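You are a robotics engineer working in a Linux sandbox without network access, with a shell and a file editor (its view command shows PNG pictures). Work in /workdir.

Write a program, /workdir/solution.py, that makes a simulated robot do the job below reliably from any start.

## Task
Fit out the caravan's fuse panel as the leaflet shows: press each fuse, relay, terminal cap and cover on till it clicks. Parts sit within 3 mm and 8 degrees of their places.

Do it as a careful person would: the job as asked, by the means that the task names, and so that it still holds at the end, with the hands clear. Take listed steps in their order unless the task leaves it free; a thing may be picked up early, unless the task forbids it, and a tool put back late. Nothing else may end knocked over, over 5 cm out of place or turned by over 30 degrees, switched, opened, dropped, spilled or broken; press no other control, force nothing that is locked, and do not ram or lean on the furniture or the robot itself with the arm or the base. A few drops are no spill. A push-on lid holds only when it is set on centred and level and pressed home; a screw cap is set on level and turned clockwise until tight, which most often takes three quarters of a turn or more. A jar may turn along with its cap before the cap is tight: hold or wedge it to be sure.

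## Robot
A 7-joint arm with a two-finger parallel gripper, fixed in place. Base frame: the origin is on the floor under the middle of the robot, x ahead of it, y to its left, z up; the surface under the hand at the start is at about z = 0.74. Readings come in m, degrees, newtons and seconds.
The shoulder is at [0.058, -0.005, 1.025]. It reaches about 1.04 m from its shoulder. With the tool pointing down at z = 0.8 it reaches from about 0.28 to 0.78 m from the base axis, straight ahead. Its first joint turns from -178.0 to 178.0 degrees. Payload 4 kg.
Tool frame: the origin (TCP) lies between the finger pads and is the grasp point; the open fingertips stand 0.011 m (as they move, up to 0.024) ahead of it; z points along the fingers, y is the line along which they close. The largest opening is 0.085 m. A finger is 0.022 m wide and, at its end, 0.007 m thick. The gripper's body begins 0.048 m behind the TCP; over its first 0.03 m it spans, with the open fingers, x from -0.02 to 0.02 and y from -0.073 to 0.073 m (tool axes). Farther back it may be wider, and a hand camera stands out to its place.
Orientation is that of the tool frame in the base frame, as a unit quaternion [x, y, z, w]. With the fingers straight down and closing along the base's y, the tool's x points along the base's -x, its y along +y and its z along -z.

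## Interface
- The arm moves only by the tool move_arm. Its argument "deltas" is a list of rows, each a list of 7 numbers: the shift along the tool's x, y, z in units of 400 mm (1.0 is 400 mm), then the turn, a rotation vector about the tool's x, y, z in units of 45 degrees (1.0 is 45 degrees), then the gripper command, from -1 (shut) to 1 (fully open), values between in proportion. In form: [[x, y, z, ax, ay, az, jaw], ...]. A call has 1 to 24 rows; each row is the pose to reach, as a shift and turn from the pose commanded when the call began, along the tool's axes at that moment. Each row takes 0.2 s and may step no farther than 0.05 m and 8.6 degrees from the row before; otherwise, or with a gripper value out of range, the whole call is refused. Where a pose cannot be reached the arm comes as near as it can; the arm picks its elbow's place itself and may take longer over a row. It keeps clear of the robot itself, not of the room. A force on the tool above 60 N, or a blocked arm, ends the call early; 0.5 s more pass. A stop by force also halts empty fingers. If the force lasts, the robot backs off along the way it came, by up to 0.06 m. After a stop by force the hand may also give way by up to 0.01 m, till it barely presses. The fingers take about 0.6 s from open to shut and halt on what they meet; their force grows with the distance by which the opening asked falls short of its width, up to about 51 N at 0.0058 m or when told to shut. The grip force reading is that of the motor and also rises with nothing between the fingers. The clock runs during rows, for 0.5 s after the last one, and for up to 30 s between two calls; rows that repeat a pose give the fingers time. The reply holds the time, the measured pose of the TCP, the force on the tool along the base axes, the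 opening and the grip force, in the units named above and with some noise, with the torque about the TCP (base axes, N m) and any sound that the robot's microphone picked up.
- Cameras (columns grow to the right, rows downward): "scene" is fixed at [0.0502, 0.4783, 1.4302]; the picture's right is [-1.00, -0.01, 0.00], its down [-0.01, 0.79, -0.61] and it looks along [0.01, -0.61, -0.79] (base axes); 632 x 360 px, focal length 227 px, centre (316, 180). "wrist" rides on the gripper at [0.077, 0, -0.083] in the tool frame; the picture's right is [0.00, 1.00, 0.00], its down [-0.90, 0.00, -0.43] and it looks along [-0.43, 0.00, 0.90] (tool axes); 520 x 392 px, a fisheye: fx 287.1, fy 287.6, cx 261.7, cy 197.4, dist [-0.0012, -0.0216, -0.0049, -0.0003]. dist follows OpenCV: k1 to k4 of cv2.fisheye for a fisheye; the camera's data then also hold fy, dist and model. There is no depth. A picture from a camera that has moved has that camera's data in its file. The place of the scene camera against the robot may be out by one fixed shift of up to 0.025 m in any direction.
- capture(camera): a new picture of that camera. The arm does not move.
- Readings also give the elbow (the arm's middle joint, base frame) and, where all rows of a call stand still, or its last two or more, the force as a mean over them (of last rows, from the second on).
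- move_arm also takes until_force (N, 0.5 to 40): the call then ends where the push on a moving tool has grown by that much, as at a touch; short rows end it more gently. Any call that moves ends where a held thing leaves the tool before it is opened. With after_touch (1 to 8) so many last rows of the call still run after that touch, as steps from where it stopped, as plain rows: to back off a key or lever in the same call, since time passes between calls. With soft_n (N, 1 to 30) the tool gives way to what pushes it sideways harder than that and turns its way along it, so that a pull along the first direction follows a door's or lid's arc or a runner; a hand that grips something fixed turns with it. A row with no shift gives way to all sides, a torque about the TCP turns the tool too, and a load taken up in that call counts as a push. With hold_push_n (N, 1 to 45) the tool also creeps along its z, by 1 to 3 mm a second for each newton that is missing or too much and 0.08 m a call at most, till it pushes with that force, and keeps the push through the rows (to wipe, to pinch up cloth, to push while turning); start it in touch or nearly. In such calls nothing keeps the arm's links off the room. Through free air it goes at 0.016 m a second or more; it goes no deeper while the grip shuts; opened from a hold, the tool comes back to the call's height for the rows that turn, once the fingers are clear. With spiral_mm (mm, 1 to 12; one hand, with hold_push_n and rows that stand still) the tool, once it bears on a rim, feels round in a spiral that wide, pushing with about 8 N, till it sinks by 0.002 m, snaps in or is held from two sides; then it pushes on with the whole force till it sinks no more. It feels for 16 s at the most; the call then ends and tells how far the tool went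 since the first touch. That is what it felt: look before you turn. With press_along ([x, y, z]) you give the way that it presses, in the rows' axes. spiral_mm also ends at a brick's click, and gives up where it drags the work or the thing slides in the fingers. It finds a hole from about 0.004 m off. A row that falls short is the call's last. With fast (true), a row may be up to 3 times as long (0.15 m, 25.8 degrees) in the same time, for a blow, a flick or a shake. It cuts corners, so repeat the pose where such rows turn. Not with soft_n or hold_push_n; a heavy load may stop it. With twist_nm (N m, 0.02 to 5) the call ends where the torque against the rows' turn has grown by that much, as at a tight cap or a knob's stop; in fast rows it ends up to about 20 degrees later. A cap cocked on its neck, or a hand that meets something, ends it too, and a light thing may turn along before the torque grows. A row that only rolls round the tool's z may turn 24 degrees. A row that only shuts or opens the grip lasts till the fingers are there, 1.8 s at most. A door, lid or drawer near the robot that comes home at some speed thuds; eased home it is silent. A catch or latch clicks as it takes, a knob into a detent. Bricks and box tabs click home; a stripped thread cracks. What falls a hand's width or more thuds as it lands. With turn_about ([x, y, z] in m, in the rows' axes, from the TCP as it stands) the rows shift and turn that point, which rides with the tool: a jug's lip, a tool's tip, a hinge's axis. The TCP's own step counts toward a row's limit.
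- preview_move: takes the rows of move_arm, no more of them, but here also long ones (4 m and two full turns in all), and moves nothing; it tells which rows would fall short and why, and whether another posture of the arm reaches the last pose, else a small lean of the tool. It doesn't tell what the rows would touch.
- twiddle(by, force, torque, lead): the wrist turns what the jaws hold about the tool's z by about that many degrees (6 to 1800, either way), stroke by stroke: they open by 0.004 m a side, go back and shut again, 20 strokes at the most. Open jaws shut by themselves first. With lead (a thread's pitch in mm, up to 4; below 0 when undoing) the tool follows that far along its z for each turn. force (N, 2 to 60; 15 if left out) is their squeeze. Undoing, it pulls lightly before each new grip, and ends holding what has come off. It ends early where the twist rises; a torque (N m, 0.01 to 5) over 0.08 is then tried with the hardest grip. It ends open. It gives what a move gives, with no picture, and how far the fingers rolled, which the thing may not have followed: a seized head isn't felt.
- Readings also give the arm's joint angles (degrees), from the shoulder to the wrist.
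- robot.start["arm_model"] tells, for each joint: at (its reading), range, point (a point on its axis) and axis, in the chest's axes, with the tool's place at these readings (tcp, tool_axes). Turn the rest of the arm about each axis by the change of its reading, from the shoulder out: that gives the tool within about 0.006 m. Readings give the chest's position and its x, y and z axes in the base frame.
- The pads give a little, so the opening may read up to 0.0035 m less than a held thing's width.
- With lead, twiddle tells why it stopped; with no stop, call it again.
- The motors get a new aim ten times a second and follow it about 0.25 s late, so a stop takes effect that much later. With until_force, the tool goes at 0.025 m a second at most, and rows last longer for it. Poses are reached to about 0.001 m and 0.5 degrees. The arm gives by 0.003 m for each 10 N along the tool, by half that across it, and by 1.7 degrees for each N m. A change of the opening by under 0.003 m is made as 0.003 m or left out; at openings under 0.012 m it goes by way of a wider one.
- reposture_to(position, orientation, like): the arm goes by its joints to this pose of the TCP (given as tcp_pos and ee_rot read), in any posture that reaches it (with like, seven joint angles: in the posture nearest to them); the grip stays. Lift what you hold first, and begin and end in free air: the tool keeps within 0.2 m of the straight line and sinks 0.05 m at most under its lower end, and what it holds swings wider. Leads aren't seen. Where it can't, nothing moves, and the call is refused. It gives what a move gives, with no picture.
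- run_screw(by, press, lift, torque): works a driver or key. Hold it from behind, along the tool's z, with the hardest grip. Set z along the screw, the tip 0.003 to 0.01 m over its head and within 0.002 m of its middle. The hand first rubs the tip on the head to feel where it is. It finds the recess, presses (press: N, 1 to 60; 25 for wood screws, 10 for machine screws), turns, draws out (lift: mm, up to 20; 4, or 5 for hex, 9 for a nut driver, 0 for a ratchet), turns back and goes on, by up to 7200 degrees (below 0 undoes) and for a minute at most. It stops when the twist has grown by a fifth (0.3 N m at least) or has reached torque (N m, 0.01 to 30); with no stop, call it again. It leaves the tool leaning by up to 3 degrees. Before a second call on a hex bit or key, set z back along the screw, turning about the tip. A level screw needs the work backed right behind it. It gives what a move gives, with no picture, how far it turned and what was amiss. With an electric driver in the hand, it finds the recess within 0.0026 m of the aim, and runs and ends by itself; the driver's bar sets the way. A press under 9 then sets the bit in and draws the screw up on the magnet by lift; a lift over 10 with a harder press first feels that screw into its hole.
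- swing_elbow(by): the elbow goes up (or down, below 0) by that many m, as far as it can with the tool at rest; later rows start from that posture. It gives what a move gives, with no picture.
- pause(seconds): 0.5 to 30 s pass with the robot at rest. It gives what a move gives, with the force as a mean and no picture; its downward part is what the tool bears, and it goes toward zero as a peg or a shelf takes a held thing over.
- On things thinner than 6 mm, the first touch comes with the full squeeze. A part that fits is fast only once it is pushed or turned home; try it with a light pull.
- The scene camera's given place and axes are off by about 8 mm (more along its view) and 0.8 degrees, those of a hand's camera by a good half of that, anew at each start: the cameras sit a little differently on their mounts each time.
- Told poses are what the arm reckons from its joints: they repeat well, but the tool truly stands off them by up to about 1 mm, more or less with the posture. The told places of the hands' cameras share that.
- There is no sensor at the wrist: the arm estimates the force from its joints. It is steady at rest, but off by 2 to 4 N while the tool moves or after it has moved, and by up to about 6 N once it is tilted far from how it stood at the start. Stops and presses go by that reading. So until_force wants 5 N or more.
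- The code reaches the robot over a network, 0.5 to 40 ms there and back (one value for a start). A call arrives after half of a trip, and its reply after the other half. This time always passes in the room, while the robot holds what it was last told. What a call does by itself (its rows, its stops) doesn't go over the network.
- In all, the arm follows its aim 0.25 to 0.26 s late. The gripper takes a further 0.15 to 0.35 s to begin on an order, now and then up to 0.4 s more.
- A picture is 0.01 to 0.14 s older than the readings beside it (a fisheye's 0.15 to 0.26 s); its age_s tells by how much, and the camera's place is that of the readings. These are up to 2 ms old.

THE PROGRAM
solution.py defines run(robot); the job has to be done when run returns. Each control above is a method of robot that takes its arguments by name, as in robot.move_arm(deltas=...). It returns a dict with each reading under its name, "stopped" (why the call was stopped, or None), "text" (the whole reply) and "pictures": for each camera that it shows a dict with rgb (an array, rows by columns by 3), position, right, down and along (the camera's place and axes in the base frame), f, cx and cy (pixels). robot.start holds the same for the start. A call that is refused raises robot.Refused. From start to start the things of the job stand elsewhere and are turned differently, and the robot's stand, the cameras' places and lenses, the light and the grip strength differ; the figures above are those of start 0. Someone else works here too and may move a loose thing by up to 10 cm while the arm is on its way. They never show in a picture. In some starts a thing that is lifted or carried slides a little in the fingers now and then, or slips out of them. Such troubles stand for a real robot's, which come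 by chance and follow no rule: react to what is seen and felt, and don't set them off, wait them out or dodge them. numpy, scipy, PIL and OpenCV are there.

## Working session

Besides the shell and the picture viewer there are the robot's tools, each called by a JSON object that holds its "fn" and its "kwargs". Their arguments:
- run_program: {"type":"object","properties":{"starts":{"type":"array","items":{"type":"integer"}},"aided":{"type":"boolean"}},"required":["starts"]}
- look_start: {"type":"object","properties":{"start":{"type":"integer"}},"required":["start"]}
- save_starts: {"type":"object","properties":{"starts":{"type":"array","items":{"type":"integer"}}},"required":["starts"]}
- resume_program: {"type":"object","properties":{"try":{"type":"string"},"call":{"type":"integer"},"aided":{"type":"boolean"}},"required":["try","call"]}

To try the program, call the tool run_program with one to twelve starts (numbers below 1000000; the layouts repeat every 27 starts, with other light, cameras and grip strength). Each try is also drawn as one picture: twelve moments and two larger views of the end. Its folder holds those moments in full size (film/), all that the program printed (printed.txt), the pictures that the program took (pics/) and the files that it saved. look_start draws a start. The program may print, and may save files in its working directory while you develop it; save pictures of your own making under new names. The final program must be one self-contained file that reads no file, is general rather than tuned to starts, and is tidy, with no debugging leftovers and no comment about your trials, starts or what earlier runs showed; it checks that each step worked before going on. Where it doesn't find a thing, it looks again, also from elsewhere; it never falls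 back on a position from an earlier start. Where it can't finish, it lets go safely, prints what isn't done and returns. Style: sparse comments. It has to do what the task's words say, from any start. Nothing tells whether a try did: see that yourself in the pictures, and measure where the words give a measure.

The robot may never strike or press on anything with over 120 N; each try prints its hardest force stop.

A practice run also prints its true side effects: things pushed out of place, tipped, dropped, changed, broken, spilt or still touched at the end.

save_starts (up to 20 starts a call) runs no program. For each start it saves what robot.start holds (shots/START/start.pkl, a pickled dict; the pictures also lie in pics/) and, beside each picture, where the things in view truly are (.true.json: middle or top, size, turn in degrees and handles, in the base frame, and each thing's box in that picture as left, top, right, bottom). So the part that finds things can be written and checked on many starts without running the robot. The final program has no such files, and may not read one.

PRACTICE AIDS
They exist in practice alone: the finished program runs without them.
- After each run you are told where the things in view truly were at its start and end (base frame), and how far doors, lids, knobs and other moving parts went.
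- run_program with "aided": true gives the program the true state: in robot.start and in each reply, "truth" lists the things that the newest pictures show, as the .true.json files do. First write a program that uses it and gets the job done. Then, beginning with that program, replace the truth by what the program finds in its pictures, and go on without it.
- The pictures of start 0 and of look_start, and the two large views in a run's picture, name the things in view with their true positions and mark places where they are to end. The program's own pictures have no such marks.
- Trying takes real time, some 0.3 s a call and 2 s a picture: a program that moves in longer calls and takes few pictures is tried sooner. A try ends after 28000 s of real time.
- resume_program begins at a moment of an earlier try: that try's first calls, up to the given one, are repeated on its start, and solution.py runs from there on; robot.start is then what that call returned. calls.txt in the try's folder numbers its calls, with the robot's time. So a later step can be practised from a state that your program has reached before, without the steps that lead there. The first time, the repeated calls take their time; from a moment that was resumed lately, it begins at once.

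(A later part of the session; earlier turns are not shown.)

```bash
cd /workdir && cat src/70_job.py
```

```text
TABLE_HEIGHT = 0.74
HARDEST_PRESS = 50
SEARCH_TURNS = np.array([(0, 0), (2.6, 0), (-3.9, 0), (3.9, 0), (3.9, 1.3), (-3.9, 1.3), (-3.9, -1.3), (3.9, -1.3),
                         (3.9, 2.6), (-3.9, 2.6), (-3.9, -2.6), (3.9, -2.6), (0, 0)])
SEARCH_PATH = np.concatenate([np.linspace(a, b, round(np.linalg.norm(b - a) / 1.3) + 1)[1:]
                              for a, b in zip(SEARCH_TURNS, SEARCH_TURNS[1:])]) @ np.eye(2, 3) * MM


class Slip(Trouble):
    """The held part has left the fingers."""


class Job:
    def __init__(self, robot):
        self.robot, self.arm = robot, Arm(robot)
        self.mount, self.scene, self.planner = np.zeros(6), None, None
        self.grasp, self.lost_at = None, None
        self.corrections = {}

    def look(self):
        time.sleep(0.3)  # the pictures lag behind the arm
        picture = self.robot.capture(camera='wrist')['pictures']['wrist']
        view = View(picture, self.arm.pose, self.arm.opening, self.mount)
        if self.scene:
            self.scene.paint(view)
        self.shots = getattr(self, 'shots', 0) + 1; log('   picture', self.shots); pickle.dump((picture, self.arm.pose, self.arm.opening, self.mount, self.scene and (self.scene.panel, self.scene.gains, self.scene.edge, [(t.shape.name, t.paint, t.pose, t.fitted) for t in self.scene.things])), open(f'p{self.shots:03d}.pkl', 'wb'))  # DBG
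        return view

    @staticmethod
    def overhead(radius, azimuth, z, lean):
        return frame(radius * bearing(azimuth) + z * UP, hand_axes(azimuth, lean, azimuth))

    def find_panel(self):
        first = View(self.robot.start['pictures']['wrist'], self.arm.pose, self.arm.opening, self.mount)
        panel = spot_panel(first, TABLE_HEIGHT)
        azimuth = 0.6 * heading(self.arm.pose[:3, 3]) if panel is None else heading(panel[:3, 3])
        for swing in (0, -25, 25, -50, 50):
            self.arm.reposture(self.overhead(0.48, azimuth + swing, TABLE_HEIGHT + 0.26, 15))
            view = self.look()
            panel = spot_panel(view, TABLE_HEIGHT)
            if panel is not None:
                return panel, view
        raise Trouble('the panel was not found')

    def survey(self, panel):
        views = []
        for k, swing in enumerate((44, 22, 0, -22, -44)):
            for radius, height, lean in ((0.38, 0.22, 10), (0.64, 0.23, 28))[::-1 if k % 2 else 1]:
                pose = self.overhead(radius, heading(panel[:3, 3]) + swing, panel[2, 3] + height, lean)
                if self.scene:
                    self.travel(pose, FULL_OPENING)
                else:
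                    self.arm.go(pose)
                views.append(self.look())
        return views

    def get_bearings(self):
        """Finds the panel, calibrates the camera on its labels and takes stock of the table."""
        panel, view = self.find_panel()
        views = [view]
        for twist, lean, distance in ((90, 25, 0.23), (0, -25, 0.21), (0, 10, 0.22), (180, 10, 0.22)):
            twist += heading(panel[:3, 0])
            R = hand_axes(twist, lean, twist)
            eye = apply(panel, PANEL_TOP * MM * UP) - distance * R @ turn(y=-14) @ UP
            self.arm.go(frame(eye - R @ CAMERA_PLACE, R))
            views.append(self.look())
        rough = [spot_panel(view, panel[2, 3], panel) for view in views]
        panel = self.calibrate(views, [pose if pose is None else refine_panel(view, pose, (7, 4, 2, 1.5), (9, 9, 9, 0.5, 0.5, 1))
                                       for view, pose in zip(views, rough)], panel)
        views += self.survey(panel)
        panel = self.calibrate(views, [refine_panel(view, panel) for view in views], panel)
        log('panel', panel[:3, 3], heading(panel[:3, 0]))  # DBG
        self.scene = Scene(panel, views)
        self.scene.detect(views)
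        self.planner = Planner(self.arm, self.scene)

    def calibrate(self, views, edges, panel):
        usable = [(view, found) for view, found in zip(views, edges) if found is not None]
        if len(usable) < 2:
            raise Trouble("the panel's labels could not be made out")
        self.mount, panel = calibrate(*zip(*usable), panel, self.mount)
        for view in views:
            view.remount(self.mount)
        return panel

    def check_hold(self):
        if self.grasp and (self.arm.opening < self.grasp.width - 3 * MM or self.arm.reply['grip_force'] < 5):
            self.lost_at = apply(self.arm.pose @ self.grasp.held, self.grasp.shape.middle)
            self.grasp = None
            raise Slip('the part slipped out of the fingers')

    def travel(self, target, opening=None):
        load = self.grasp.load if self.grasp else None
        width = self.grasp.width if self.grasp else self.arm.asked_opening if opening is None else opening
        A, via, B = self.planner.route(target, width, load)
        step = 0.03 if self.grasp else 0.04
        legs = [(A, (), None)] * bool(A[2, 3] > self.arm.aim[2, 3] + MM) + [(B, via, opening)]
        for pose, points, jaws in legs + [(target, (), None)] * bool(B[2, 3] > target[2, 3]):
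            for _ in range(2):
                arrived = self.arm.go(pose, step, points, jaws)
                self.check_hold()
                if arrived or np.linalg.norm(self.arm.pose[:3, 3] - pose[:3, 3]) > 0.02:
                    break
                points = ()
            if not arrived:
                raise Trouble('the arm did not get through')

    def touch(self, pose, beyond=3 * MM):
        """Lowers the tool till it meets something. Returns how far above the pose it then stands."""
        self.arm.touch(shifted(pose, -beyond * UP))
        self.check_hold()
        return self.arm.pose[2, 3] - pose[2, 3]

    def rise(self, by):
        self.arm.go(shifted(self.arm.aim, by * UP), 0.015)
        self.check_hold()

    def let_go(self, opening, rise):
        if np.linalg.norm(self.arm.lag()) > 1.5 * MM:
            self.arm.move(self.arm.pose)
        self.grasp = None
        self.arm.grip(opening)
        self.rise(rise)

    def inspect(self, spot, radius=0.06, height=0.16):
        spot = np.array([*spot[:2], self.scene.table])
        views = []
        for pose in self.planner.viewpoints(spot, height):
            self.travel(pose, FULL_OPENING)
            self.arm.raise_elbow()
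            views.append(self.look())
        self.scene.update(views, spot, radius)

    def find(self, seat, missing):
        """A part for this seat, seen from close by. `missing` is how many of its kind are still to be fitted."""
        def candidates():
            return self.scene.loose(seat.shape, seat.paint)

        surveys = 0
        for _ in range(8):
            if self.lost_at is not None:
                spot, self.lost_at = self.lost_at, None
                for radius, height in ((0.07, 0.16), (0.17, 0.26)):
                    if len(candidates()) < missing:
                        self.inspect(spot, radius, height)
            if not candidates() or (len(candidates()) < missing and not surveys):
                if surveys == 2:
                    break
                surveys += 1
                self.scene.update(self.survey(self.scene.panel), self.scene.panel[:3, 3], 1.0)
            if candidates():
                goal = apply(self.scene.panel, seat.place)
                part = min(candidates(), key=lambda thing: np.linalg.norm(thing.middle - goal) - 5 * thing.bottom)
                self.inspect(part.middle)
                found = [thing for thing in candidates() if np.linalg.norm((thing.middle - part.middle)[:2]) < 0.04]
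                if found:
                    return min(found, key=lambda thing: np.linalg.norm(thing.middle - part.middle))
                self.lost_at = part.middle
        return None

    def hover(self, grasp):
        self.travel(shifted(grasp.tool, 0.05 * UP), grasp.opening)

    def pick(self, part, seat):
        """Takes the part. Returns the part's and the tool's pose on a stage, or None twice if it can go to its seat."""
        plan = self.planner.plan(part, seat)
        if plan is None:
            raise Trouble('the fingers have no room beside it')
        self.hover(plan[0])
        seen = self.scene.refit(part, [self.look()])
        log('   refit', seen.told(), 'moved', (seen.middle - part.middle) / MM)  # DBG
        if seen.quality < 0.4 or np.linalg.norm(seen.middle - part.middle) > 0.008:
            raise Trouble('it does not lie where it was expected')
        if seen.quality > 0.4:
            part.pose = seen.pose
            plan = self.planner.plan(part, seat) or plan
        grasp, stage, put = plan
        log('  grasp', 'direct' if stage is None else 'to stage', f'cost {grasp.cost:.1f} axis {grasp.axis} lean {angle_between(grasp.tool[:3, 2], -UP):.0f} roll {self.arm.roll(grasp.tool):.0f}', grasp.tool[:3, 3], grasp.opening, grasp.feel)  # DBG
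        self.planner.failed.append(grasp.tool)
        if np.abs(shifted(grasp.tool, 0.05 * UP) - self.arm.aim).max() > 0.03 or grasp.opening != self.arm.asked_opening:
            self.hover(grasp)
        self.arm.go(shifted(grasp.tool, (np.ptp(apply(part.pose, part.shape.points)[:, 2]) + 0.006) * UP))
        height = self.touch(grasp.tool, 3 * MM * grasp.feel)
        log('   height at grasp', height / MM)  # DBG
        if height > 2.5 * MM:
            raise Trouble('a finger came down on something')
        grasp.close_at(raised_to(self.arm.pose, grasp.tool[2, 3]) if grasp.feel else self.arm.pose)
        width = self.arm.grip(0 if part.shape.blades else grasp.width - 4.5 * MM)
        if abs(width - grasp.width) > 2.5 * MM or self.arm.reply['grip_force'] < 8:
            self.let_go(max(width, grasp.width) + 8 * MM, 0.03)
            raise Trouble('the fingers did not close on it squarely')
        self.planner.failed.pop()
        self.scene.things.remove(part)
        self.grasp = grasp
        return stage, put

    def set_down(self, seat, stage, put):
        self.travel(shifted(put, 0.012 * UP))
        height = self.touch(put)
        log('   set down at height', height / MM)  # DBG
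        part = Thing(seat.shape, seat.paint, stage)
        self.scene.things.append(part)
        self.let_go(self.grasp.opening, 0.03)
        return part

    def put_back(self, seat):
        """Sets the held part down on the free table."""
        for up, ready in [(up, ready) for ready in (True, False) for up in seat.shape.ups]:
            upward = self.grasp.held[:3, :3] @ up
            if abs(upward[1]) < 0.2 and -29 < np.degrees(np.arctan2(upward[0], -upward[2])) < 69:
                found = self.planner.staging([self.grasp], up, seat, ready=ready)
                if found:
                    return self.set_down(seat, *found[1:])
        raise Trouble('there is no place to set it down')

    def feel_for_socket(self, home):
        """Slides the part over the socket under a light push till it is held from the side. Returns whether it is."""
        pressed = raised_to(home, self.arm.pose[2, 3] - 1.8 * MM)
        self.arm.move(pressed)
        for offset in SEARCH_PATH @ self.scene.panel[:3, :3].T:
            self.arm.move(shifted(pressed, offset))
            self.check_hold()
            log('     slide', (offset @ self.scene.panel[:3, :3] / MM).round(1), ((self.arm.pose - home)[:3, 3] @ self.scene.panel[:3, :3] / MM).round(1))  # DBG
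            if np.linalg.norm(self.arm.lag()[:2]) > 2.4 * MM:
                return True
        return False

    def press(self, home, down_to):
        """Pushes straight down, a little harder each time, till it clicks or the tool is that near to `home`."""
        clicks, rest, z = self.arm.clicks, self.arm.force[2], self.arm.pose[2, 3]
        for _ in range(22):
            z -= 2.5 * MM
            self.arm.move(raised_to(home, z))
            self.check_hold()
            log('     press', ((self.arm.pose - home)[:3, 3] @ self.scene.panel[:3, :3] / MM).round(1), self.arm.force)  # DBG
            if self.arm.clicks > clicks or self.arm.pose[2, 3] < home[2, 3] + down_to:
                break
            if self.arm.force[2] - min(rest, 2) > HARDEST_PRESS or self.arm.reply['stopped']:
                break
        height = self.arm.pose[2, 3] - home[2, 3]
        self.arm.move(raised_to(home, self.arm.pose[2, 3]), 0.008)
        return height

    def insert(self, seat):
        """Pushes the held part into its socket and lets go. Returns how far above its seat it then stands."""
        nominal = self.planner.seated_tool(self.grasp, seat)
        if nominal is None:
            raise Trouble('the hand has no room at the seat')
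        known = self.corrections.setdefault((seat.shape.blades is None, self.grasp.axis), [])
        home = shifted(nominal, np.median(known[-3:], axis=0) if known else 0)
        self.travel(shifted(home, (seat.mouth + 0.012) * UP))
        height = self.touch(home, 0)
        log('   touched', (height - seat.mouth) / MM, 'over the mouth', ((self.arm.pose - nominal)[:3, 3] @ self.scene.panel[:3, :3] / MM).round(1))  # DBG
        if height > seat.mouth + 3 * MM:
            raise Trouble('it met the panel too early')
        if (seat.shape.blades or height > seat.mouth - 2 * MM) and not self.feel_for_socket(home):
            raise Trouble('its socket was not felt')
        home = shifted(home, (self.arm.pose - home)[:3, 3] * [1, 1, 0] + 0.1 * self.arm.lag() * [1, 1, 0])
        height = self.press(home, 3 * MM if seat.shape is FUSE else -2 * MM)
        if height > seat.mouth - 2 * MM:
            raise Trouble('it did not go into its socket')
        if seat.shape.blades:
            known.append((home - nominal)[:3, 3])
        self.let_go(self.grasp.width + 8 * MM, seat.shape.core[1, 2] + 0.012)
        return height

    def press_home(self, seat):
        """Presses on the part's top with shut fingers. Returns how far above its seat it then stands."""
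        top = apply(self.scene.panel, seat.place + seat.shape.core[1, 2] * UP)
        home = frame(top + fingertip(0) * UP, hand_axes(heading(self.scene.panel[:3, 0])))
        self.travel(shifted(home, (seat.mouth + 0.008 if seat.shape is not CAP else 0.015) * UP), 0)
        height = self.touch(home)
        log('   top felt', height / MM)  # DBG
        height = self.press(home, -2 * MM)
        self.rise(0.02)
        return height

    def fit(self, seat, missing):
        part = None
        for _ in range(14):
            try:
                if self.grasp:
                    part = self.put_back(seat)
                part = part or self.find(seat, missing)
                if part is None:
                    return False
                stage, put = self.pick(part, seat)
                if stage is not None:
                    part = self.set_down(seat, stage, put)
                    continue
                clicks = self.arm.clicks
                height = self.insert(seat)
                part = Thing(seat.shape, seat.paint, self.scene.panel @ frame(seat.place + max(height, 0) * UP))
                self.scene.things.append(part)
                if self.arm.clicks == clicks:
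                    height = self.press_home(seat)
                log('  END', seat.name, 'height', height / MM, 'clicks', self.arm.clicks - clicks)  # DBG
                if self.arm.clicks > clicks or abs(height) < 0.7 * MM:
                    part.pose, part.fitted = self.scene.panel @ frame(seat.place), True
                    return True
                raise Trouble('it did not click')
            except Trouble as trouble:
                print(f'{seat.name}: {trouble}')
                log('  TROUBLE', seat.name, trouble)  # DBG
                part = None
                self.back_off()
        return False

    def back_off(self):
        if np.linalg.norm(self.arm.lag()) > 1.5 * MM:
            self.arm.move(self.arm.pose)
        try:
            self.rise(0.025)
        except Slip:
            pass

    def run(self):
        """Returns the seats that are still empty."""
        self.get_bearings()
        for k, seat in enumerate(SEATS):
            log('SEAT', seat.name, self.arm.reply['time_s'])  # DBG
            missing = sum((other.shape, other.paint) == (seat.shape, seat.paint) for other in SEATS[k:])
            if not self.fit(seat, missing):
                return SEATS[k:]
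        return []


def run(robot):
    job = Job(robot)
    left = job.run()
    job.back_off()
    print('Not done: ' + '; '.join(seat.name for seat in left) if left else 'Every part has clicked home.')
```

```bash
cd /workdir && ls runs | tail -20; ls runs/017_start29 | head -30; grep -v "^    t[0-9]" runs/017_start29/log.txt | awk '/SEAT/{f=1} f' | grep -v "picture\|rejected\|ended early" | cut -c1-170 | head -230
```

```text
012_start0
013_start0
014_start0
015_start5
015_start7
016_start27
016_start28
016_start29
016_start30
016_start31
016_start33
016_start35
016_start36
016_start37
016_start38
016_start39
016_start40
017_start0
017_start29
017_start36
calls.txt
film
film.png
log.txt
p001.pkl
p002.pkl
p003.pkl
p004.pkl
p005.pkl
p006.pkl
p007.pkl
p008.pkl
p009.pkl
p010.pkl
p011.pkl
p012.pkl
p013.pkl
p014.pkl
p015.pkl
p016.pkl
p017.pkl
p018.pkl
p019.pkl
p020.pkl
p021.pkl
p022.pkl
p023.pkl
p024.pkl
p025.pkl
p026.pkl
SEAT red fuse in place 1 of the back row 48.1
   seen red fuse at [ 0.58   -0.2083  0.7426] yaw -6.7 up [1.   0.   0.05] q 0.94 n 1755
   refit red fuse at [ 0.5807 -0.2084  0.7426] yaw -6.4 up [1.   0.   0.05] q 0.96 n 738 moved [ 0.6657 -0.1441  0.    ]
  grasp to stage cost 3.9 axis 2 lean 0 roll 105 [ 0.5807 -0.2084  0.7643] 0.0285 True
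   height at grasp -0.3056
   set down at height -0.336
   refit red fuse at [ 0.5162 -0.1638  0.7426] yaw -111.3 up [1.   0.   0.05] q nan n 1 moved [-0.4399 -1.1017  0.    ]
  grasp direct cost 6.5 axis 1 lean 65 roll -92 [ 0.5237 -0.1429  0.7602] 0.0291 True
   height at grasp 0.1633
   touched -1.065 over the mouth [0.4 1.4 5.4]
     slide [ 1.3 -0.   0. ] [0.6 1.1 5.3]
     slide [ 2.6 -0.   0. ] [0.7 1.  5.5]
     slide [ 1.3 -0.   0. ] [0.6 0.9 5.6]
     slide [0. 0. 0.] [0.6 0.9 5.6]
     slide [-1.3 -0.   0. ] [0.5 0.9 5.7]
     slide [-2.6  0.   0. ] [0.4 0.9 5.7]
     press [-0.  -0.1  5.6] [ 0.3 -1.5  4.4]
     press [ 0.1 -0.   5.4] [-0.4 -0.8  7.2]
     press [-0.1  0.1  4.6] [-2.7 -0.9 11.1]
     press [-0.1  0.1  4.3] [-3.5 -0.6 14. ]
     press [0.1 0.1 4.2] [-5.7  0.3 18.3]
     press [0.1 0.1 4.2] [-7.   1.  21.6]
     press [0.2 0.1 4.1] [-8.7  1.7 26. ]
     press [ 0.1 -0.4  3.6] [-9.8  2.8 28.6]
     press [ 0.2 -0.4  3.5] [-11.9   4.   32.4]
     press [-0.  -0.4  1.8] [-11.6   4.5  33.7]
   top felt 3
     press [-0.2 -0.1  2.9] [-1.1  0.3  5.6]
     press [-0.2 -0.1  2.8] [-2.6  0.2  8.5]
     press [-0.2 -0.1  2.8] [-3.1  1.3 11.7]
     press [-0.5  0.4  2.5] [-1.7  1.2 14.9]
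     press [-0.6  1.2  1.8] [-2.3  1.2 16.4]
     press [-0.5  0.6  0.9] [-3.2  1.8 19.1]
  END red fuse in place 1 of the back row height 0.9 clicks 1
SEAT orange fuse in place 2 of the back row 119.1
   seen orange fuse at [ 0.6844 -0.2935  0.7426] yaw -6.9 up [1.   0.   0.05] q 0.90 n 1765
   refit orange fuse at [ 0.6838 -0.2936  0.7426] yaw -5.9 up [1.   0.   0.05] q 0.80 n 783 moved [-0.5924 -0.1527  0.    ]
  grasp to stage cost 1.8 axis 1 lean 0 roll 19 [ 0.6808 -0.2933  0.7643] 0.0291 True
   height at grasp -0.3945
   set down at height 0.2055
   refit orange fuse at [ 0.4688 -0.2115  0.7426] yaw -118.7 up [1.   0.   0.05] q nan n 6 moved [-0.8658 -2.7271  0.    ]
  grasp direct cost 6.5 axis 1 lean 65 roll -92 [ 0.4792 -0.19    0.7602] 0.0291 True
   height at grasp -0.0367
   touched 2.266 over the mouth [-0.5  0.7  8.8]
     slide [ 1.3 -0.   0. ] [-0.9 -0.3  8.9]
     slide [ 2.6 -0.   0. ] [-0.9 -0.2  8.8]
     press [0.2 0.2 8.3] [0.7 1.6 5.5]
     press [0.3 0.2 7.6] [0.2 1.5 7.9]
     press [0.3 0.3 7.3] [-0.5  1.7  9.9]
     press [0.4 0.4 7.1] [-1.6  2.7 12.9]
     press [0.5 0.4 7.1] [-3.2  3.6 17.4]
     press [0.6 0.5 6.9] [-5.5  3.9 21. ]
     press [0.7 0.4 6.8] [-7.   4.5 25.3]
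     press [0.7 0.2 6.6] [-8.3  5.2 28.4]
     press [ 0.6 -0.2  5.5] [-10.5   6.6  31.3]
     press [0.5 0.  2.5] [-8.4  4.9 30. ]
  END orange fuse in place 2 of the back row height 2.466 clicks 1
SEAT black relay in socket 1 167.8
   seen black relay at [ 0.2246 -0.4409  0.748 ] yaw 12.9 up [1. 0. 0.] q 0.93 n 5197
   refit black relay at [ 0.2264 -0.4403  0.748 ] yaw 13.1 up [1. 0. 0.] q 0.93 n 922 moved [1.8521 0.5303 0.    ]
  grasp direct cost 2.9 axis 1 lean 65 roll 86 [ 0.2013 -0.4462  0.7601] 0.033 True
   height at grasp -0.5468
   touched -3.363 over the mouth [0.3 1.1 6.6]
     slide [ 1.3 -0.   0. ] [0.2 0.3 6.5]
     slide [ 2.6 -0.   0. ] [ 2.  -0.3  5.6]
     slide [ 1.3 -0.   0. ] [ 2.  -0.3  5.3]
     slide [0. 0. 0.] [ 1.9 -0.3  5.3]
     slide [-1.3 -0.   0. ] [ 1.8 -0.3  5.3]
     press [-0.1  0.2  4.9] [1.4 0.  6.9]
     press [-0.   0.2  4.1] [ 0.3  0.8 10.2]
     press [-0.   0.2  4.1] [-0.5  1.6 13.6]
     press [0.  0.1 4.1] [-1.8  2.7 18. ]
     press [0.1 0.  3.9] [-3.   3.6 20.7]
     press [ 0.5 -0.   1.1] [-3.6  3.6 21.2]
     press [ 0.5 -0.   1.1] [-5.3  4.  25.4]
     press [ 0.5 -0.   0.8] [-5.4  4.6 27.7]
     press [ 0.3 -0.1 -2.5] [-5.2  4.4 25.1]
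  END black relay in socket 1 height -2.463 clicks 1
SEAT red terminal cap 204.5
   seen red terminal cap at [ 0.2587 -0.6501  0.7505] yaw 151.6 up [0. 0. 1.] q 1.00 n 2804
   refit red terminal cap at [ 0.2586 -0.6497  0.7505] yaw 158.5 up [0. 0. 1.] q 1.00 n 1220 moved [-0.1084  0.342   0.    ]
  grasp direct cost 3.2 axis 1 lean 0 roll -68 [ 0.2586 -0.6497  0.7733] 0.0292 False
   height at grasp -1.089
   touched -17.3 over the mouth [0.3 0.  1.4]
     press [-0.1  0.2  1.4] [-0.2  0.2  3.8]
     press [0.1 0.5 1.3] [-1.4  1.6  8.7]
     press [0.3 0.7 1.2] [-2.6  2.7 11.8]
     press [0.4 0.8 1.1] [-3.8  4.3 16.4]
     press [ 0.2  0.5 -0.1] [-4.4  5.  18.4]
     press [ 0.4  0.1 -2.4] [-4.2  5.  18.8]
  END red terminal cap height -2.4 clicks 1
SEAT cover of the back row 231.3
   seen clear fuse cover at [ 0.7864 -0.1557  0.7525] yaw 28.0 up [0. 0. 1.] q 0.87 n 29941
   seen clear fuse cover at [ 0.7854 -0.1561  0.7525] yaw 27.9 up [0. 0. 1.] q 0.87 n 36420
   refit clear fuse cover at [ 0.7899 -0.154   0.7525] yaw 27.9 up [0. 0. 1.] q 0.93 n 13575 moved [4.4733 2.1198 0.    ]
  grasp direct cost 1.1 axis 1 lean 12 roll -140 [ 0.7855 -0.1563  0.7744] 0.041 False
   height at grasp -0.5563
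   touched 0.09968 over the mouth [0.1 0.8 7.3]
     slide [ 1.3 -0.   0. ] [ 0.9 -0.6  5.4]
     slide [ 2.6 -0.   0. ] [ 2.3 -0.2  5.6]
     slide [ 1.3 -0.   0. ] [ 1.7 -0.2  5.7]
     slide [0. 0. 0.] [ 0.3 -0.5  5.7]
     slide [-1.3 -0.   0. ] [-1.6 -0.3  5.4]
     slide [-2.6  0.   0. ] [-3.3 -0.5  4.9]
     slide [-3.9  0.   0. ] [-4.  -0.6  5. ]
     slide [-2.6  0.   0. ] [-3.  -0.5  4.8]
     slide [-1.3 -0.   0. ] [-2.3 -0.5  4.9]
     slide [0. 0. 0.] [0.2 0.1 5.5]
     slide [ 1.3 -0.   0. ] [ 0.8 -0.4  5.4]
     slide [ 2.6 -0.   0. ] [ 2.1 -0.4  5.5]
     slide [ 3.9 -0.   0. ] [ 4.4 -0.3  5.3]
     slide [3.9 1.3 0. ] [4.3 0.4 5.3]
     slide [2.6 1.3 0. ] [2.  0.2 5.4]
     slide [1.3 1.3 0. ] [1.2 0.2 5.6]
     slide [0.  1.3 0. ] [0.3 0.2 5.4]
     slide [-1.3  1.3  0. ] [-1.2  0.2  5.6]
     slide [-2.6  1.3  0. ] [-2.6  0.4  5.4]
     slide [-3.9  1.3  0. ] [-3.7  0.   5. ]
     slide [-3.9  0.   0. ] [-3.7 -0.5  5. ]
     slide [-3.9 -1.3  0. ] [-3.7 -0.7  5. ]
     slide [-2.6 -1.3  0. ] [-3.5 -0.5  5.4]
     slide [-1.3 -1.3  0. ] [-2.6 -0.6  5.9]
     slide [-0.  -1.3  0. ] [-1.5 -0.6  5.8]
     slide [ 1.3 -1.3  0. ] [-0.4 -0.6  5.5]
     slide [ 2.6 -1.3  0. ] [ 0.7 -0.7  5.9]
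     slide [ 3.9 -1.3  0. ] [ 2.7 -0.7  5.9]
     slide [ 3.9 -0.   0. ] [ 3.7 -0.5  5.4]
     slide [3.9 1.3 0. ] [3.6 0.1 5.5]
     slide [3.9 2.6 0. ] [3.7 0.3 5.2]
     slide [2.6 2.6 0. ] [3.5 0.4 5.2]
     slide [1.3 2.6 0. ] [2.  0.3 5.1]
     slide [0.  2.6 0. ] [0.9 0.2 5.3]
     press [-0.1 -0.   4.9] [ 0.4 -0.1  4.5]
     press [0.1 0.4 4.3] [-0.2  0.1  7.4]
     press [-0.   0.4  4.3] [-1.5  0.9 11.3]
     press [-0.   0.4  4.3] [-2.3  1.6 14.3]
     press [-0.   0.4  4.3] [-3.6  2.6 19.2]
     press [-0.   0.4  4.2] [-5.   3.3 22.1]
     press [-0.   0.4  4.2] [-6.2  4.4 25.2]
     press [-0.   0.4  4. ] [-8.   5.6 29.6]
     press [-0.2  0.5  2.2] [-8.6  6.1 32. ]
     press [-0.4  0.5 -0.4] [-8.4  6.  31.2]
     press [-0.4  0.5 -2.9] [-8.6  6.1 31.2]
   top felt 4.3
     press [-0.3  0.   4.2] [ 0.  -1.7  4.7]
     press [-0.2 -0.   4.1] [-1.  -1.1  7.8]
     press [-0.2 -0.   3.9] [-2.7 -0.3 11.9]
     press [-0.2 -0.   3.9] [-4.1  0.4 15.2]
     press [-0.1  0.   3.8] [-5.1  0.9 18.4]
     press [-0.3  0.   3.8] [-6.9  1.8 23. ]
     press [-0.2 -0.   3.8] [-8.1  2.8 26. ]
     press [-0.2 -0.   3.7] [-9.7  3.8 30.8]
     press [-0.1  0.   3.7] [-11.2   4.4  33.8]
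     press [-0.1  0.   3.6] [-12.8   5.5  38.8]
     press [-0.1  0.   3.6] [-13.8   6.   41.4]
     press [-0.1  0.1  3.5] [-15.    6.7  44.4]
     press [-0.1  0.1  3.5] [-16.8   8.1  49.1]
     press [0.  0.2 3.4] [-18.    8.5  52.1]
  END cover of the back row height 3.4 clicks 0
  TROUBLE cover of the back row it did not click
   seen clear fuse cover at [ 0.8697 -0.2519  0.7525] yaw 122.6 up [0. 0. 1.] q 0.89 n 36046
   refit clear fuse cover at [ 0.8695 -0.2516  0.7525] yaw 122.3 up [0. 0. 1.] q 0.97 n 8311 moved [-0.1647  0.3378  0.    ]
  grasp to stage cost 1.8 axis 1 lean 36 roll -41 [ 0.8621 -0.2399  0.7715] 0.041 False
   height at grasp 0.554
   set down at height -0.146
   refit clear fuse cover at [ 0.4804 -0.1866  0.7525] yaw 52.9 up [0. 0. 1.] q 0.98 n 12762 moved [0.3576 0.5646 0.    ]
  grasp direct cost 0.4 axis 1 lean 0 roll -103 [ 0.4804 -0.1866  0.7726] 0.041 False
   height at grasp -0.2846
    missed by [-0.  -0.9 -9.8] [-0.2  0.1  0.2]
    missed by [-0.  -0.9 -9.8] [-0.2  0.1  0.2]
  TROUBLE cover of the back row the arm did not get through
   set down at height 4.2
   refit clear fuse cover at [ 0.4817 -0.1853  0.7525] yaw 53.0 up [0. 0. 1.] q 0.97 n 12660 moved [1.6234 1.9025 0.    ]
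  grasp direct cost 0.4 axis 1 lean 0 roll -103 [ 0.4817 -0.1853  0.7726] 0.041 False
   height at grasp 0.2154
    missed by [-0.6  0.4 -5.1] [ 0.  -0.2 -0. ]
    missed by [-0.5  0.3 -5.1] [ 0.  -0.2 -0. ]
  TROUBLE cover of the back row the arm did not get through
   set down at height 1.3
   refit clear fuse cover at [ 0.4815 -0.1856  0.7525] yaw 52.9 up [0. 0. 1.] q 0.98 n 12703 moved [1.4328 1.62   0.    ]
  grasp direct cost 0.4 axis 1 lean 0 roll -103 [ 0.4815 -0.1856  0.7726] 0.041 False
   height at grasp -0.4846
    missed by [ 0.  -0.5 -5.3] [-0.  -0.2  0.1]
    missed by [ 0.  -0.5 -5.3] [-0.  -0.2  0.1]
  TROUBLE cover of the back row the arm did not get through
   set down at height -0.09928
   refit clear fuse cover at [ 0.4804 -0.1872  0.7525] yaw 52.9 up [0. 0. 1.] q 0.98 n 12880 moved [0.3226 0.0196 0.    ]
  grasp direct cost 0.4 axis 1 lean 0 roll -103 [ 0.4804 -0.1872  0.7726] 0.041 False
   height at grasp -0.1846
    missed by [-0.2 -0.3 -5.3] [ 0.1 -0.2 -0. ]
    missed by [-0.2 -0.3 -5.3] [ 0.1 -0.1 -0. ]
  TROUBLE cover of the back row the arm did not get through
   set down at height -0.4998
   refit clear fuse cover at [ 0.4808 -0.1873  0.7525] yaw 53.0 up [0. 0. 1.] q 0.97 n 12864 moved [ 0.6884 -0.0936  0.    ]
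  grasp direct cost 0.4 axis 1 lean 0 roll -103 [ 0.4808 -0.1873  0.7726] 0.041 False
   height at grasp 0.01538
    missed by [-0.6 -0.8 -5.1] [ 0.2  0.2 -0. ]
    missed by [-0.6 -0.7 -5.1] [ 0.2  0.2 -0. ]
  TROUBLE cover of the back row the arm did not get through
   set down at height -0.4998
   refit clear fuse cover at [ 0.4798 -0.1872  0.7525] yaw 53.3 up [0. 0. 1.] q 0.98 n 13002 moved [-0.2715  0.022   0.    ]
  grasp direct cost 0.4 axis 1 lean 0 roll -103 [ 0.4798 -0.1872  0.7726] 0.041 False
   height at grasp -0.1846
    missed by [-0.   0.4 -5.2] [-0.  -0.   0.1]
    missed by [ 0.1  0.3 -5.2] [-0.  -0.   0.1]
  TROUBLE cover of the back row the arm did not get through
   set down at height -0.1987
   refit clear fuse cover at [ 0.4808 -0.1875  0.7525] yaw 53.2 up [0. 0. 1.] q 0.97 n 12832 moved [ 0.7507 -0.2543  0.    ]
  grasp direct cost 0.4 axis 1 lean 0 roll -103 [ 0.4808 -0.1875  0.7726] 0.041 False
   height at grasp -0.5846
    missed by [ 0.  -0.2 -5.5] [ 0.1  0.  -0.2]
    missed by [ 0.  -0.2 -5.5] [ 0.1  0.  -0.2]
  TROUBLE cover of the back row the arm did not get through
   set down at height -0.1997
   refit clear fuse cover at [ 0.4814 -0.1861  0.7525] yaw 52.9 up [0. 0. 1.] q 0.98 n 12707 moved [1.3089 1.1168 0.    ]
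  grasp direct cost 0.4 axis 1 lean 0 roll -103 [ 0.4814 -0.1861  0.7726] 0.041 False
   height at grasp -0.3846
    missed by [-1.   0.5 -5. ] [-0.2 -0.1 -0.2]
    missed by [-1.1  0.5 -5. ] [-0.2 -0.1 -0.2]
  TROUBLE cover of the back row the arm did not get through
   set down at height -0.6
   refit clear fuse cover at [ 0.482  -0.1849  0.7525] yaw 52.8 up [0. 0. 1.] q 0.97 n 12511 moved [1.9266 2.3197 0.    ]
  grasp direct cost 0.4 axis 1 lean 0 roll -104 [ 0.482  -0.1849  0.7726] 0.041 False
   height at grasp -0.08462
    missed by [-0.2 -0.7 -5.3] [ 0.1 -0.2 -0. ]
    missed by [-0.2 -0.7 -5.3] [ 0.1 -0.2 -0. ]
  TROUBLE cover of the back row the arm did not get through
   set down at height -0.1997
   refit clear fuse cover at [ 0.4796 -0.1871  0.7525] yaw 53.0 up [0. 0. 1.] q 0.97 n 12973 moved [-0.4543  0.0937  0.    ]
  grasp direct cost 0.4 axis 1 lean 0 roll -103 [ 0.4796 -0.1871  0.7726] 0.041 False
```

```bash
cd /workdir && ls runs/017_start29 | grep -v pkl; cat runs/017_start29/printed.txt | head -40; grep -n "snap\|click" runs/017_start29/log.txt | cut -c1-200; grep -n "missed by" runs/017_start29/log.txt | head -3; awk '/missed by/{c++} c<3' runs/017_start29/log.txt | tail -12 | cut -c1-250
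```

```text
calls.txt
film
film.png
log.txt
pics
printed.txt
solution.py
cover of the back row: it did not click
cover of the back row: the arm did not get through
cover of the back row: the arm did not get through
cover of the back row: the arm did not get through
cover of the back row: the arm did not get through
cover of the back row: the arm did not get through
cover of the back row: the arm did not get through
cover of the back row: the arm did not get through
cover of the back row: the arm did not get through
cover of the back row: the arm did not get through
cover of the back row: the arm did not get through
cover of the back row: the arm did not get through
cover of the back row: the arm did not get through
Not done: cover of the back row
144:    t117.2 [0.5936, -0.2982, 0.8125] F[-3.2, 1.8, 19.1] w0.0 g36.0 q[-19, 54, 22, 67, -20, 62, -93] snap 
148:  END red fuse in place 1 of the back row height 0.9 clicks 1
211:    t164.2 [0.5633, -0.3287, 0.802] F[-8.4, 4.9, 30.0] w0.0191 g45.8 q[-37, 54, 14, 74, -41, 61, -66] snap 
216:  END orange fuse in place 2 of the back row height 2.466 clicks 1
264:    t201.3 [0.4795, -0.4317, 0.8094] F[-5.2, 4.4, 25.1] w0.0228 g40.7 q[-58, 57, 2, 65, -29, 67, -63] snap 
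269:  END black relay in socket 1 height -2.463 clicks 1
301:    t228.0 [0.4398, -0.4513, 0.7981] F[-4.2, 5.0, 18.8] w0.0189 g21.5 q[-42, 52, 15, 73, -14, 57, -75] snap 
306:  END red terminal cap height -2.4 clicks 1
466:  END cover of the back row height 3.4 clicks 0
467:  TROUBLE cover of the back row it did not click
505:    t350.4 [0.5569, -0.3353, 0.8296] F[-3.0, 2.3, 14.8] w0.0308 g21.6 q[-28, 51, 12, 69, -11, 62, -94] snap 
506:    missed by [-0.  -0.9 -9.8] [-0.2  0.1  0.2]
508:    missed by [-0.  -0.9 -9.8] [-0.2  0.1  0.2]
530:    missed by [-0.6  0.4 -5.1] [ 0.  -0.2 -0. ]
    t363.1 [0.4799, -0.1874, 0.8065] F[0.6, -3.0, 0.1] w0.0412 g0.2 q[-46, 43, -34, 101, 32, 46, 48]  
    t368.3 [0.4794, -0.1872, 0.8228] F[0.7, -0.8, -1.1] w0.0412 g0.2 q[-14, 36, 15, 102, -14, 43, -90]  
   picture 41
   refit clear fuse cover at [ 0.4817 -0.1853  0.7525] yaw 53.0 up [0. 0. 1.] q 0.97 n 12660 moved [1.6234 1.9025 0.    ]
  grasp direct cost 0.4 axis 1 lean 0 roll -103 [ 0.4817 -0.1853  0.7726] 0.041 False
    t369.7 [0.4818, -0.1855, 0.8033] F[-0.7, -1.1, -0.1] w0.0412 g0.0 q[-14, 39, 15, 102, -14, 41, -90]  
    t371.8 [0.4813, -0.1854, 0.7728] F[0.9, 0.6, 2.1] w0.0412 g0.0 q[-14, 42, 14, 104, -16, 36, -89]  
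   height at grasp 0.2154
    t372.9 [0.4816, -0.1849, 0.7728] F[0.4, 0.0, 1.7] w0.0308 g22.3 q[-14, 42, 14, 104, -16, 36, -89]  
    t374.9 [0.4816, -0.1855, 0.8335] F[0.2, -0.8, 0.0] w0.0308 g21.5 q[-14, 36, 15, 101, -12, 45, -92]  
    t377.3 [0.556, -0.3347, 0.8356] F[0.0, 0.1, -0.4] w0.0308 g22.0 q[-26, 50, 17, 69, -15, 62, -91]  
    t378.0 [0.556, -0.3344, 0.8254] F[-1.8, 1.9, 9.1] w0.0308 g21.9 q[-26, 51, 17, 70, -15, 61, -91]  
```

```bash
cd /workdir && grep -v "^    t[0-9]" runs/017_start36/log.txt | awk '/SEAT/{f=1} f' | grep -v "picture\|rejected\|ended early" | cut -c1-150 | head -200
```

```text
SEAT red fuse in place 1 of the back row 50.4
   seen red fuse at [0.6165 0.3479 0.7426] yaw 30.0 up [1.   0.   0.05] q 0.95 n 1596
   refit red fuse at [0.6157 0.3477 0.7426] yaw 30.7 up [1.   0.   0.05] q 0.92 n 711 moved [-0.8543 -0.2752  0.    ]
  grasp to stage cost 1.7 axis 1 lean 0 roll -1 [0.6131 0.3461 0.7643] 0.0291 True
   height at grasp -0.3945
   set down at height 0.005455
   refit red fuse at [0.4334 0.2228 0.7426] yaw -55.7 up [1.   0.   0.05] q nan n 1 moved [ 0.0191 -0.6926  0.    ]
  grasp direct cost 6.5 axis 1 lean 65 roll -92 [0.4223 0.2413 0.7602] 0.0291 True
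   height at grasp 0.0633
   touched -1.505 over the mouth [-0.4  0.8  5. ]
     slide [1.3 0.  0. ] [0.1 0.  5. ]
     slide [2.6 0.  0. ] [0.2 0.1 5. ]
     press [ 0.1 -0.   5. ] [0.5 2.8 3.2]
     press [ 0.1 -0.   4.5] [-0.5  0.9  5.8]
     press [0.  0.2 4.1] [-1.5  0.4  9.4]
     press [0.1 0.3 3.7] [-2.6  0.  12.6]
     press [0.2 0.3 3.7] [-4.  -1.  16.7]
     press [0.3 0.3 3.6] [-5.8 -2.2 21.3]
     press [0.1 0.1 3.4] [-6.9 -2.9 24.2]
     press [ 0.2 -0.1  2.8] [-8.3 -3.3 28.7]
   top felt 4.9
     press [0.1 0.2 4.9] [-2.2 -1.6  5. ]
     press [-0.3  0.6  4.9] [-3.8 -1.8  8.3]
     press [0.1 0.6 4.8] [-4.3 -2.2 12.7]
     press [0.  0.6 4.7] [-5.4 -2.5 16.2]
     press [-1.3  0.4  4.4] [-6.4 -2.1 19. ]
     press [-0.3  3.9  2.4] [-2.7 -0.3 19.1]
     press [-0.3  3.9  2.4] [-4.6 -0.8 22.7]
     press [-0.3  3.9  2.3] [-6.2 -1.6 27.3]
     press [-0.3  4.   2.2] [-7.1 -2.2 30.5]
     press [-0.3  4.   2.2] [-6.8 -2.2 33.3]
     press [-0.3  4.1  2.1] [-8.2 -3.1 38. ]
     press [-0.4  4.6  1.8] [-8.9 -3.5 40.7]
     press [-0.5  5.6  1.5] [-9.5 -3.7 44.8]
     press [-0.5  5.7  1.4] [-10.3  -4.4  48.4]
     press [-0.6  6.1  1.3] [-10.7  -4.8  51.3]
  END red fuse in place 1 of the back row height 1.3 clicks 0
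  TROUBLE red fuse in place 1 of the back row it did not click
   seen red fuse at [0.5828 0.2573 0.7887] yaw -8.3 up [ 0.02 -0.17 -0.99] q 0.80 n 1995
   refit red fuse at [0.5826 0.2577 0.7887] yaw -6.1 up [ 0.02 -0.17 -0.99] q 0.78 n 434 moved [-0.2781  0.3633  0.    ]
  grasp to stage cost 4.8 axis 0 lean 24 roll 156 [0.5757 0.2571 0.8048] 0.016 True
   height at grasp -2.159
   set down at height -0.7141
   refit red fuse at [0.4338 0.3861 0.7495] yaw -26.5 up [0. 1. 0.] q nan n 85 moved [1.606  0.6383 0.    ]
  grasp direct cost 3.6 axis 0 lean 65 roll -80 [0.4134 0.3968 0.7602] 0.016 True
   height at grasp 0.3694
   touched -4.457 over the mouth [0.6 0.  2. ]
     slide [1.3 0.  0. ] [0.7 0.  2. ]
     slide [2.6 0.  0. ] [1.4 0.4 2. ]
     slide [1.3 0.  0. ] [1.3 0.4 2. ]
     slide [0. 0. 0.] [1.3 0.4 2. ]
     slide [-1.3 -0.   0. ] [0.  0.6 2.1]
     slide [-2.6 -0.   0. ] [-0.7  0.2  2. ]
     slide [-3.9 -0.   0. ] [-2.4  0.8  1.9]
     slide [-2.6 -0.   0. ] [-2.4  0.8  1.9]
     slide [-1.3 -0.   0. ] [-2.4  0.8  1.9]
     slide [0. 0. 0.] [-0.6  0.3  2. ]
     slide [1.3 0.  0. ] [0.4 0.  1.9]
     slide [2.6 0.  0. ] [1.1 0.1 2. ]
     slide [3.9 0.  0. ] [ 3.5 -0.1  2. ]
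     slide [3.9 1.3 0. ] [3.5 0.2 2. ]
     slide [2.6 1.3 0. ] [3.2 0.5 1.9]
     slide [1.3 1.3 0. ] [2.3 1.4 2. ]
     slide [0.  1.3 0. ] [1.4 1.6 1.9]
     slide [-1.3  1.3  0. ] [0.3 1.8 2.1]
     slide [-2.6  1.3  0. ] [-0.8  1.7  2.2]
     slide [-3.9  1.3  0. ] [-2.2  2.   1.9]
     slide [-3.9 -0.   0. ] [-3.4  1.1  1.9]
     slide [-3.9 -1.3  0. ] [-3.3  0.1  1.8]
     slide [-2.6 -1.3  0. ] [-3.3 -0.2  1.8]
     slide [-1.3 -1.3  0. ] [-2.2 -0.7  2. ]
     slide [-0.  -1.3  0. ] [-1.1 -0.9  2. ]
     slide [ 1.3 -1.3  0. ] [ 0.4 -1.4  2.1]
     slide [ 2.6 -1.3  0. ] [ 1.3 -0.9  2.1]
     slide [ 3.9 -1.3  0. ] [ 3.2 -1.5  2.1]
     slide [3.9 0.  0. ] [ 3.2 -1.2  2.1]
     slide [3.9 1.3 0. ] [3.1 0.6 2. ]
     slide [3.9 2.6 0. ] [3.1 2.2 1.9]
     slide [2.6 2.6 0. ] [3.1 2.2 1.9]
     slide [1.3 2.6 0. ] [1.9 3.  2. ]
     slide [0.  2.6 0. ] [1.9 3.1 2. ]
     slide [-1.3  2.6  0. ] [-0.1  3.3  1.9]
     slide [-2.6  2.6  0. ] [-1.1  3.2  1.9]
     slide [-3.9  2.6  0. ] [-2.1  3.6  2.1]
     slide [-3.9  1.3  0. ] [-3.3  2.4  2.1]
     slide [-3.9 -0.   0. ] [-3.6  1.7  1.9]
     slide [-3.9 -1.3  0. ] [-3.4 -0.5  1.9]
     slide [-3.9 -2.6  0. ] [-3.5 -1.4  2.1]
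     slide [-2.6 -2.6  0. ] [-3.5 -1.6  2.1]
     slide [-1.3 -2.6  0. ] [-2.4 -2.3  2.1]
     slide [-0.  -2.6  0. ] [-1.  -3.   1.8]
     slide [ 1.3 -2.6  0. ] [ 0.  -3.3  1.7]
     slide [ 2.6 -2.6  0. ] [ 2.3 -3.9  1.4]
     slide [ 3.9 -2.6  0. ] [ 3.8 -3.2  1.7]
     slide [ 2.9 -2.   0. ] [ 3.7 -3.2  1.7]
     slide [ 2.  -1.3  0. ] [ 3.7 -3.2  1.7]
     press [-0.2  0.1  1.7] [-3.   1.3  3.9]
   top felt 6.9
     press [-0.4  0.4  7.1] [-3.2 -1.1  6.6]
     press [-0.6  1.2  7. ] [-3.7 -1.   7.9]
     press [-0.6  1.2  6.9] [-4.7 -1.4 11.1]
     press [-0.9  1.2  6.8] [-6.4 -2.  15.8]
     press [-1.9  1.6  6.9] [-7.2 -1.4 18.5]
     press [-2.   1.7  6.7] [-8.6 -0.9 23.2]
     press [-2.   1.7  6.7] [-9.  -1.4 25.9]
     press [-2.1  1.9  6.6] [-10.1  -1.9  29. ]
     press [-2.2  2.   6.6] [-11.7  -2.4  33.7]
     press [-2.4  2.2  6.4] [-12.9  -2.8  36.9]
     press [-6.7  2.4  6.3] [-10.9   2.   40.3]
     press [-6.2  2.2 -6.1] [-1.4  1.7  2. ]
  END red fuse in place 1 of the back row height -6.1 clicks 0
  TROUBLE red fuse in place 1 of the back row it did not click
   seen red fuse at [0.5771 0.2668 0.7786] yaw 85.0 up [1.   0.09 0.03] q 0.93 n 2520
   refit red fuse at [0.577  0.2675 0.7786] yaw 88.3 up [1.   0.09 0.03] q 0.90 n 706 moved [0.1289 0.639  0.    ]
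  grasp to stage cost 2.2 axis 1 lean 5 roll -119 [0.5789 0.2644 0.8008] 0.0291 True
   height at grasp -0.3134
   set down at height 0.7571
   refit red fuse at [0.4348 0.2222 0.7426] yaw -58.6 up [1.   0.   0.05] q nan n 39 moved [ 1.5901 -1.2189  0.    ]
  grasp direct cost 6.5 axis 1 lean 65 roll -92 [0.4223 0.2413 0.7602] 0.0291 True
   height at grasp 0.0633
   touched -0.5485 over the mouth [-0.2  0.8  6. ]
     slide [1.3 0.  0. ] [0.  0.5 6. ]
     slide [2.6 0.  0. ] [0.1 0.4 6. ]
     press [ 0.  -0.   6.1] [1.6 1.7 2.4]
     press [ 0.1 -0.   5.9] [0.  0.4 6.7]
     press [ 0.1 -0.   5.5] [-0.8  0.2  9.7]
     press [ 0.2 -0.   5.5] [-2.4 -0.5 13.8]
     press [-0.1  0.1  5.4] [-3.2 -1.  16.5]
     press [ 0.  -0.   5.4] [-4.9 -2.1 21.3]
     press [0.1 0.1 5.3] [-7.6 -3.  25. ]
     press [0.2 0.1 5.2] [-9.5 -4.  29.7]
     press [0.2 0.1 5.1] [-10.7  -4.4  32.8]
     press [-0.2 -0.2  3.2] [-9.9 -4.6 34.2]
     press [-0.3 -0.4  2.3] [-11.8  -4.9  36.5]
   top felt 5
     press [-0.7  0.   4.9] [-4.1  1.3  5.6]
     press [-0.8  0.3  4.8] [-5.6  1.1  9.5]
     press [-1.   0.3  4.7] [-6.8  0.9 12.7]
     press [-1.2  0.3  4.6] [-7.3  0.5 17.1]
     press [-1.5  0.2  4.5] [-8.5  0.1 20.4]
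     press [-1.5  0.2  4.5] [-10.   -0.1  24.9]
     press [-1.6  0.2  4.4] [-11.1  -0.5  28.1]
     press [-1.9  0.4  4.3] [-12.6  -1.   32.5]
     press [-1.7  2.6  0. ] [-7.1 -1.4 27.9]
  END red fuse in place 1 of the back row height 0 clicks 1
SEAT orange fuse in place 2 of the back row 306.7
   seen orange fuse at [0.386  0.2853 0.7426] yaw -162.4 up [1.   0.   0.05] q 0.87 n 1638
   refit orange fuse at [0.3852 0.2852 0.7426] yaw -162.7 up [1.   0.   0.05] q 0.81 n 716 moved [-0.7495 -0.1091  0.    ]
  grasp to stage cost 1.6 axis 1 lean 0 roll -24 [0.3881 0.286  0.7643] 0.0291 True
   height at grasp -0.4945
   set down at height -0.09455
   refit orange fuse at [0.4589 0.3186 0.7426] yaw -48.8 up [1.   0.   0.05] q nan n 14 moved [0.3893 0.1941 0.    ]
  grasp direct cost 6.5 axis 1 lean 65 roll -92 [0.4452 0.3347 0.7602] 0.0291 True
   height at grasp -0.1367
   touched -1.616 over the mouth [-0.   0.7  4.9]
     slide [1.3 0.  0. ] [0.2 0.3 4.9]
     slide [2.6 0.  0. ] [0.2 0.3 4.9]
     press [ 0.1 -0.   4.9] [-0.5  3.8  3.1]
     press [0.2 0.1 4.8] [-3.7  2.3  8.2]
     press [ 0.3 -0.   4.8] [-3.2  2.  10.9]
     press [0.3 0.1 4.7] [-6.6  0.6 16.5]
     press [ 0.4 -0.   4.7] [-5.9  0.6 19.4]
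     press [ 0.5 -0.   4.6] [-8.5 -0.3 22.8]
     press [ 0.6 -0.   4.5] [-10.2  -1.1  27.9]
     press [ 0.6 -0.   4.5] [-11.8  -2.8  31.3]
     press [ 0.5 -0.1  3.8] [-12.9  -3.3  34.8]
     press [ 0.  -0.2  2. ] [-11.9  -2.3  35.1]
   top felt 5.8
     press [ 0.4 -0.1  5.9] [-1.6  1.5  5.7]
     press [-0.1  0.   5.7] [-3.   0.7  8.9]
     press [-0.1  0.   5.6] [-4.   1.1 12.4]
     press [-0.1  0.   5.5] [-5.9  0.6 17.2]
     press [ 0.  -0.1  5.3] [-7.1 -0.2 20.5]
     press [-0.1 -0.1  5.2] [-8.9 -0.7 25.1]
     press [-0.2 -0.1  5.2] [-9.9 -1.1 28.6]
     press [-0.3 -0.2  5.1] [-11.4  -2.   32.9]
     press [-0.6  1.1 -0.5] [-7.8 -0.1 27.5]
  END orange fuse in place 2 of the back row height -0.5 clicks 1
SEAT black relay in socket 1 368.2
   seen blue fuse at [0.4431 0.1558 0.7426] yaw -84.0 up [1.   0.   0.05] q 0.94 n 1613
   seen black relay at [0.422  0.1165 0.748 ] yaw 12.6 up [1. 0. 0.] q 0.87 n 5024
   refit black relay at [0.4218 0.1171 0.748 ] yaw 13.0 up [1. 0. 0.] q 0.85 n 2080 moved [-0.2335  0.5532  0.    ]
  grasp to stage cost 0.5 axis 1 lean 0 roll -5 [0.4159 0.1157 0.7671] 0.033 False
   height at grasp -0.6818
   set down at height -0.6818
   refit black relay at [0.3998 0.1187 0.748 ] yaw -68.5 up [1. 0. 0.] q 0.95 n 955 moved [ 0.4924 -1.8933  0.    ]
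  grasp direct cost 2.4 axis 1 lean 65 roll -92 [0.3903 0.1427 0.7601] 0.033 True
   height at grasp -0.2468
   touched -3.284 over the mouth [-0.6  1.   6.7]
     slide [1.3 0.  0. ] [-0.4  0.2  6.5]
     slide [2.6 0.  0. ] [-0.2  0.2  6.4]
     press [ 0.2 -0.1  6.1] [-0.7  4.   3.8]
     press [ 0.3 -0.1  6.1] [-2.3  3.4  7.5]
     press [ 0.3 -0.4  5.7] [-4.2  3.  12.2]
     press [ 0.5 -0.7  5. ] [-5.2  2.5 15.3]
     press [ 0.5 -0.6  5. ] [-7.5  2.  19.7]
     press [ 0.6 -0.8  4.7] [-8.9  1.9 23.4]
     press [ 0.6 -0.9  1.7] [-7.   1.6 23.5]
     press [ 0.7 -0.9  1.7] [-8.4  1.2 26.8]
     press [ 0.7 -0.7 -0.8] [-9.4  1.6 28.1]
```

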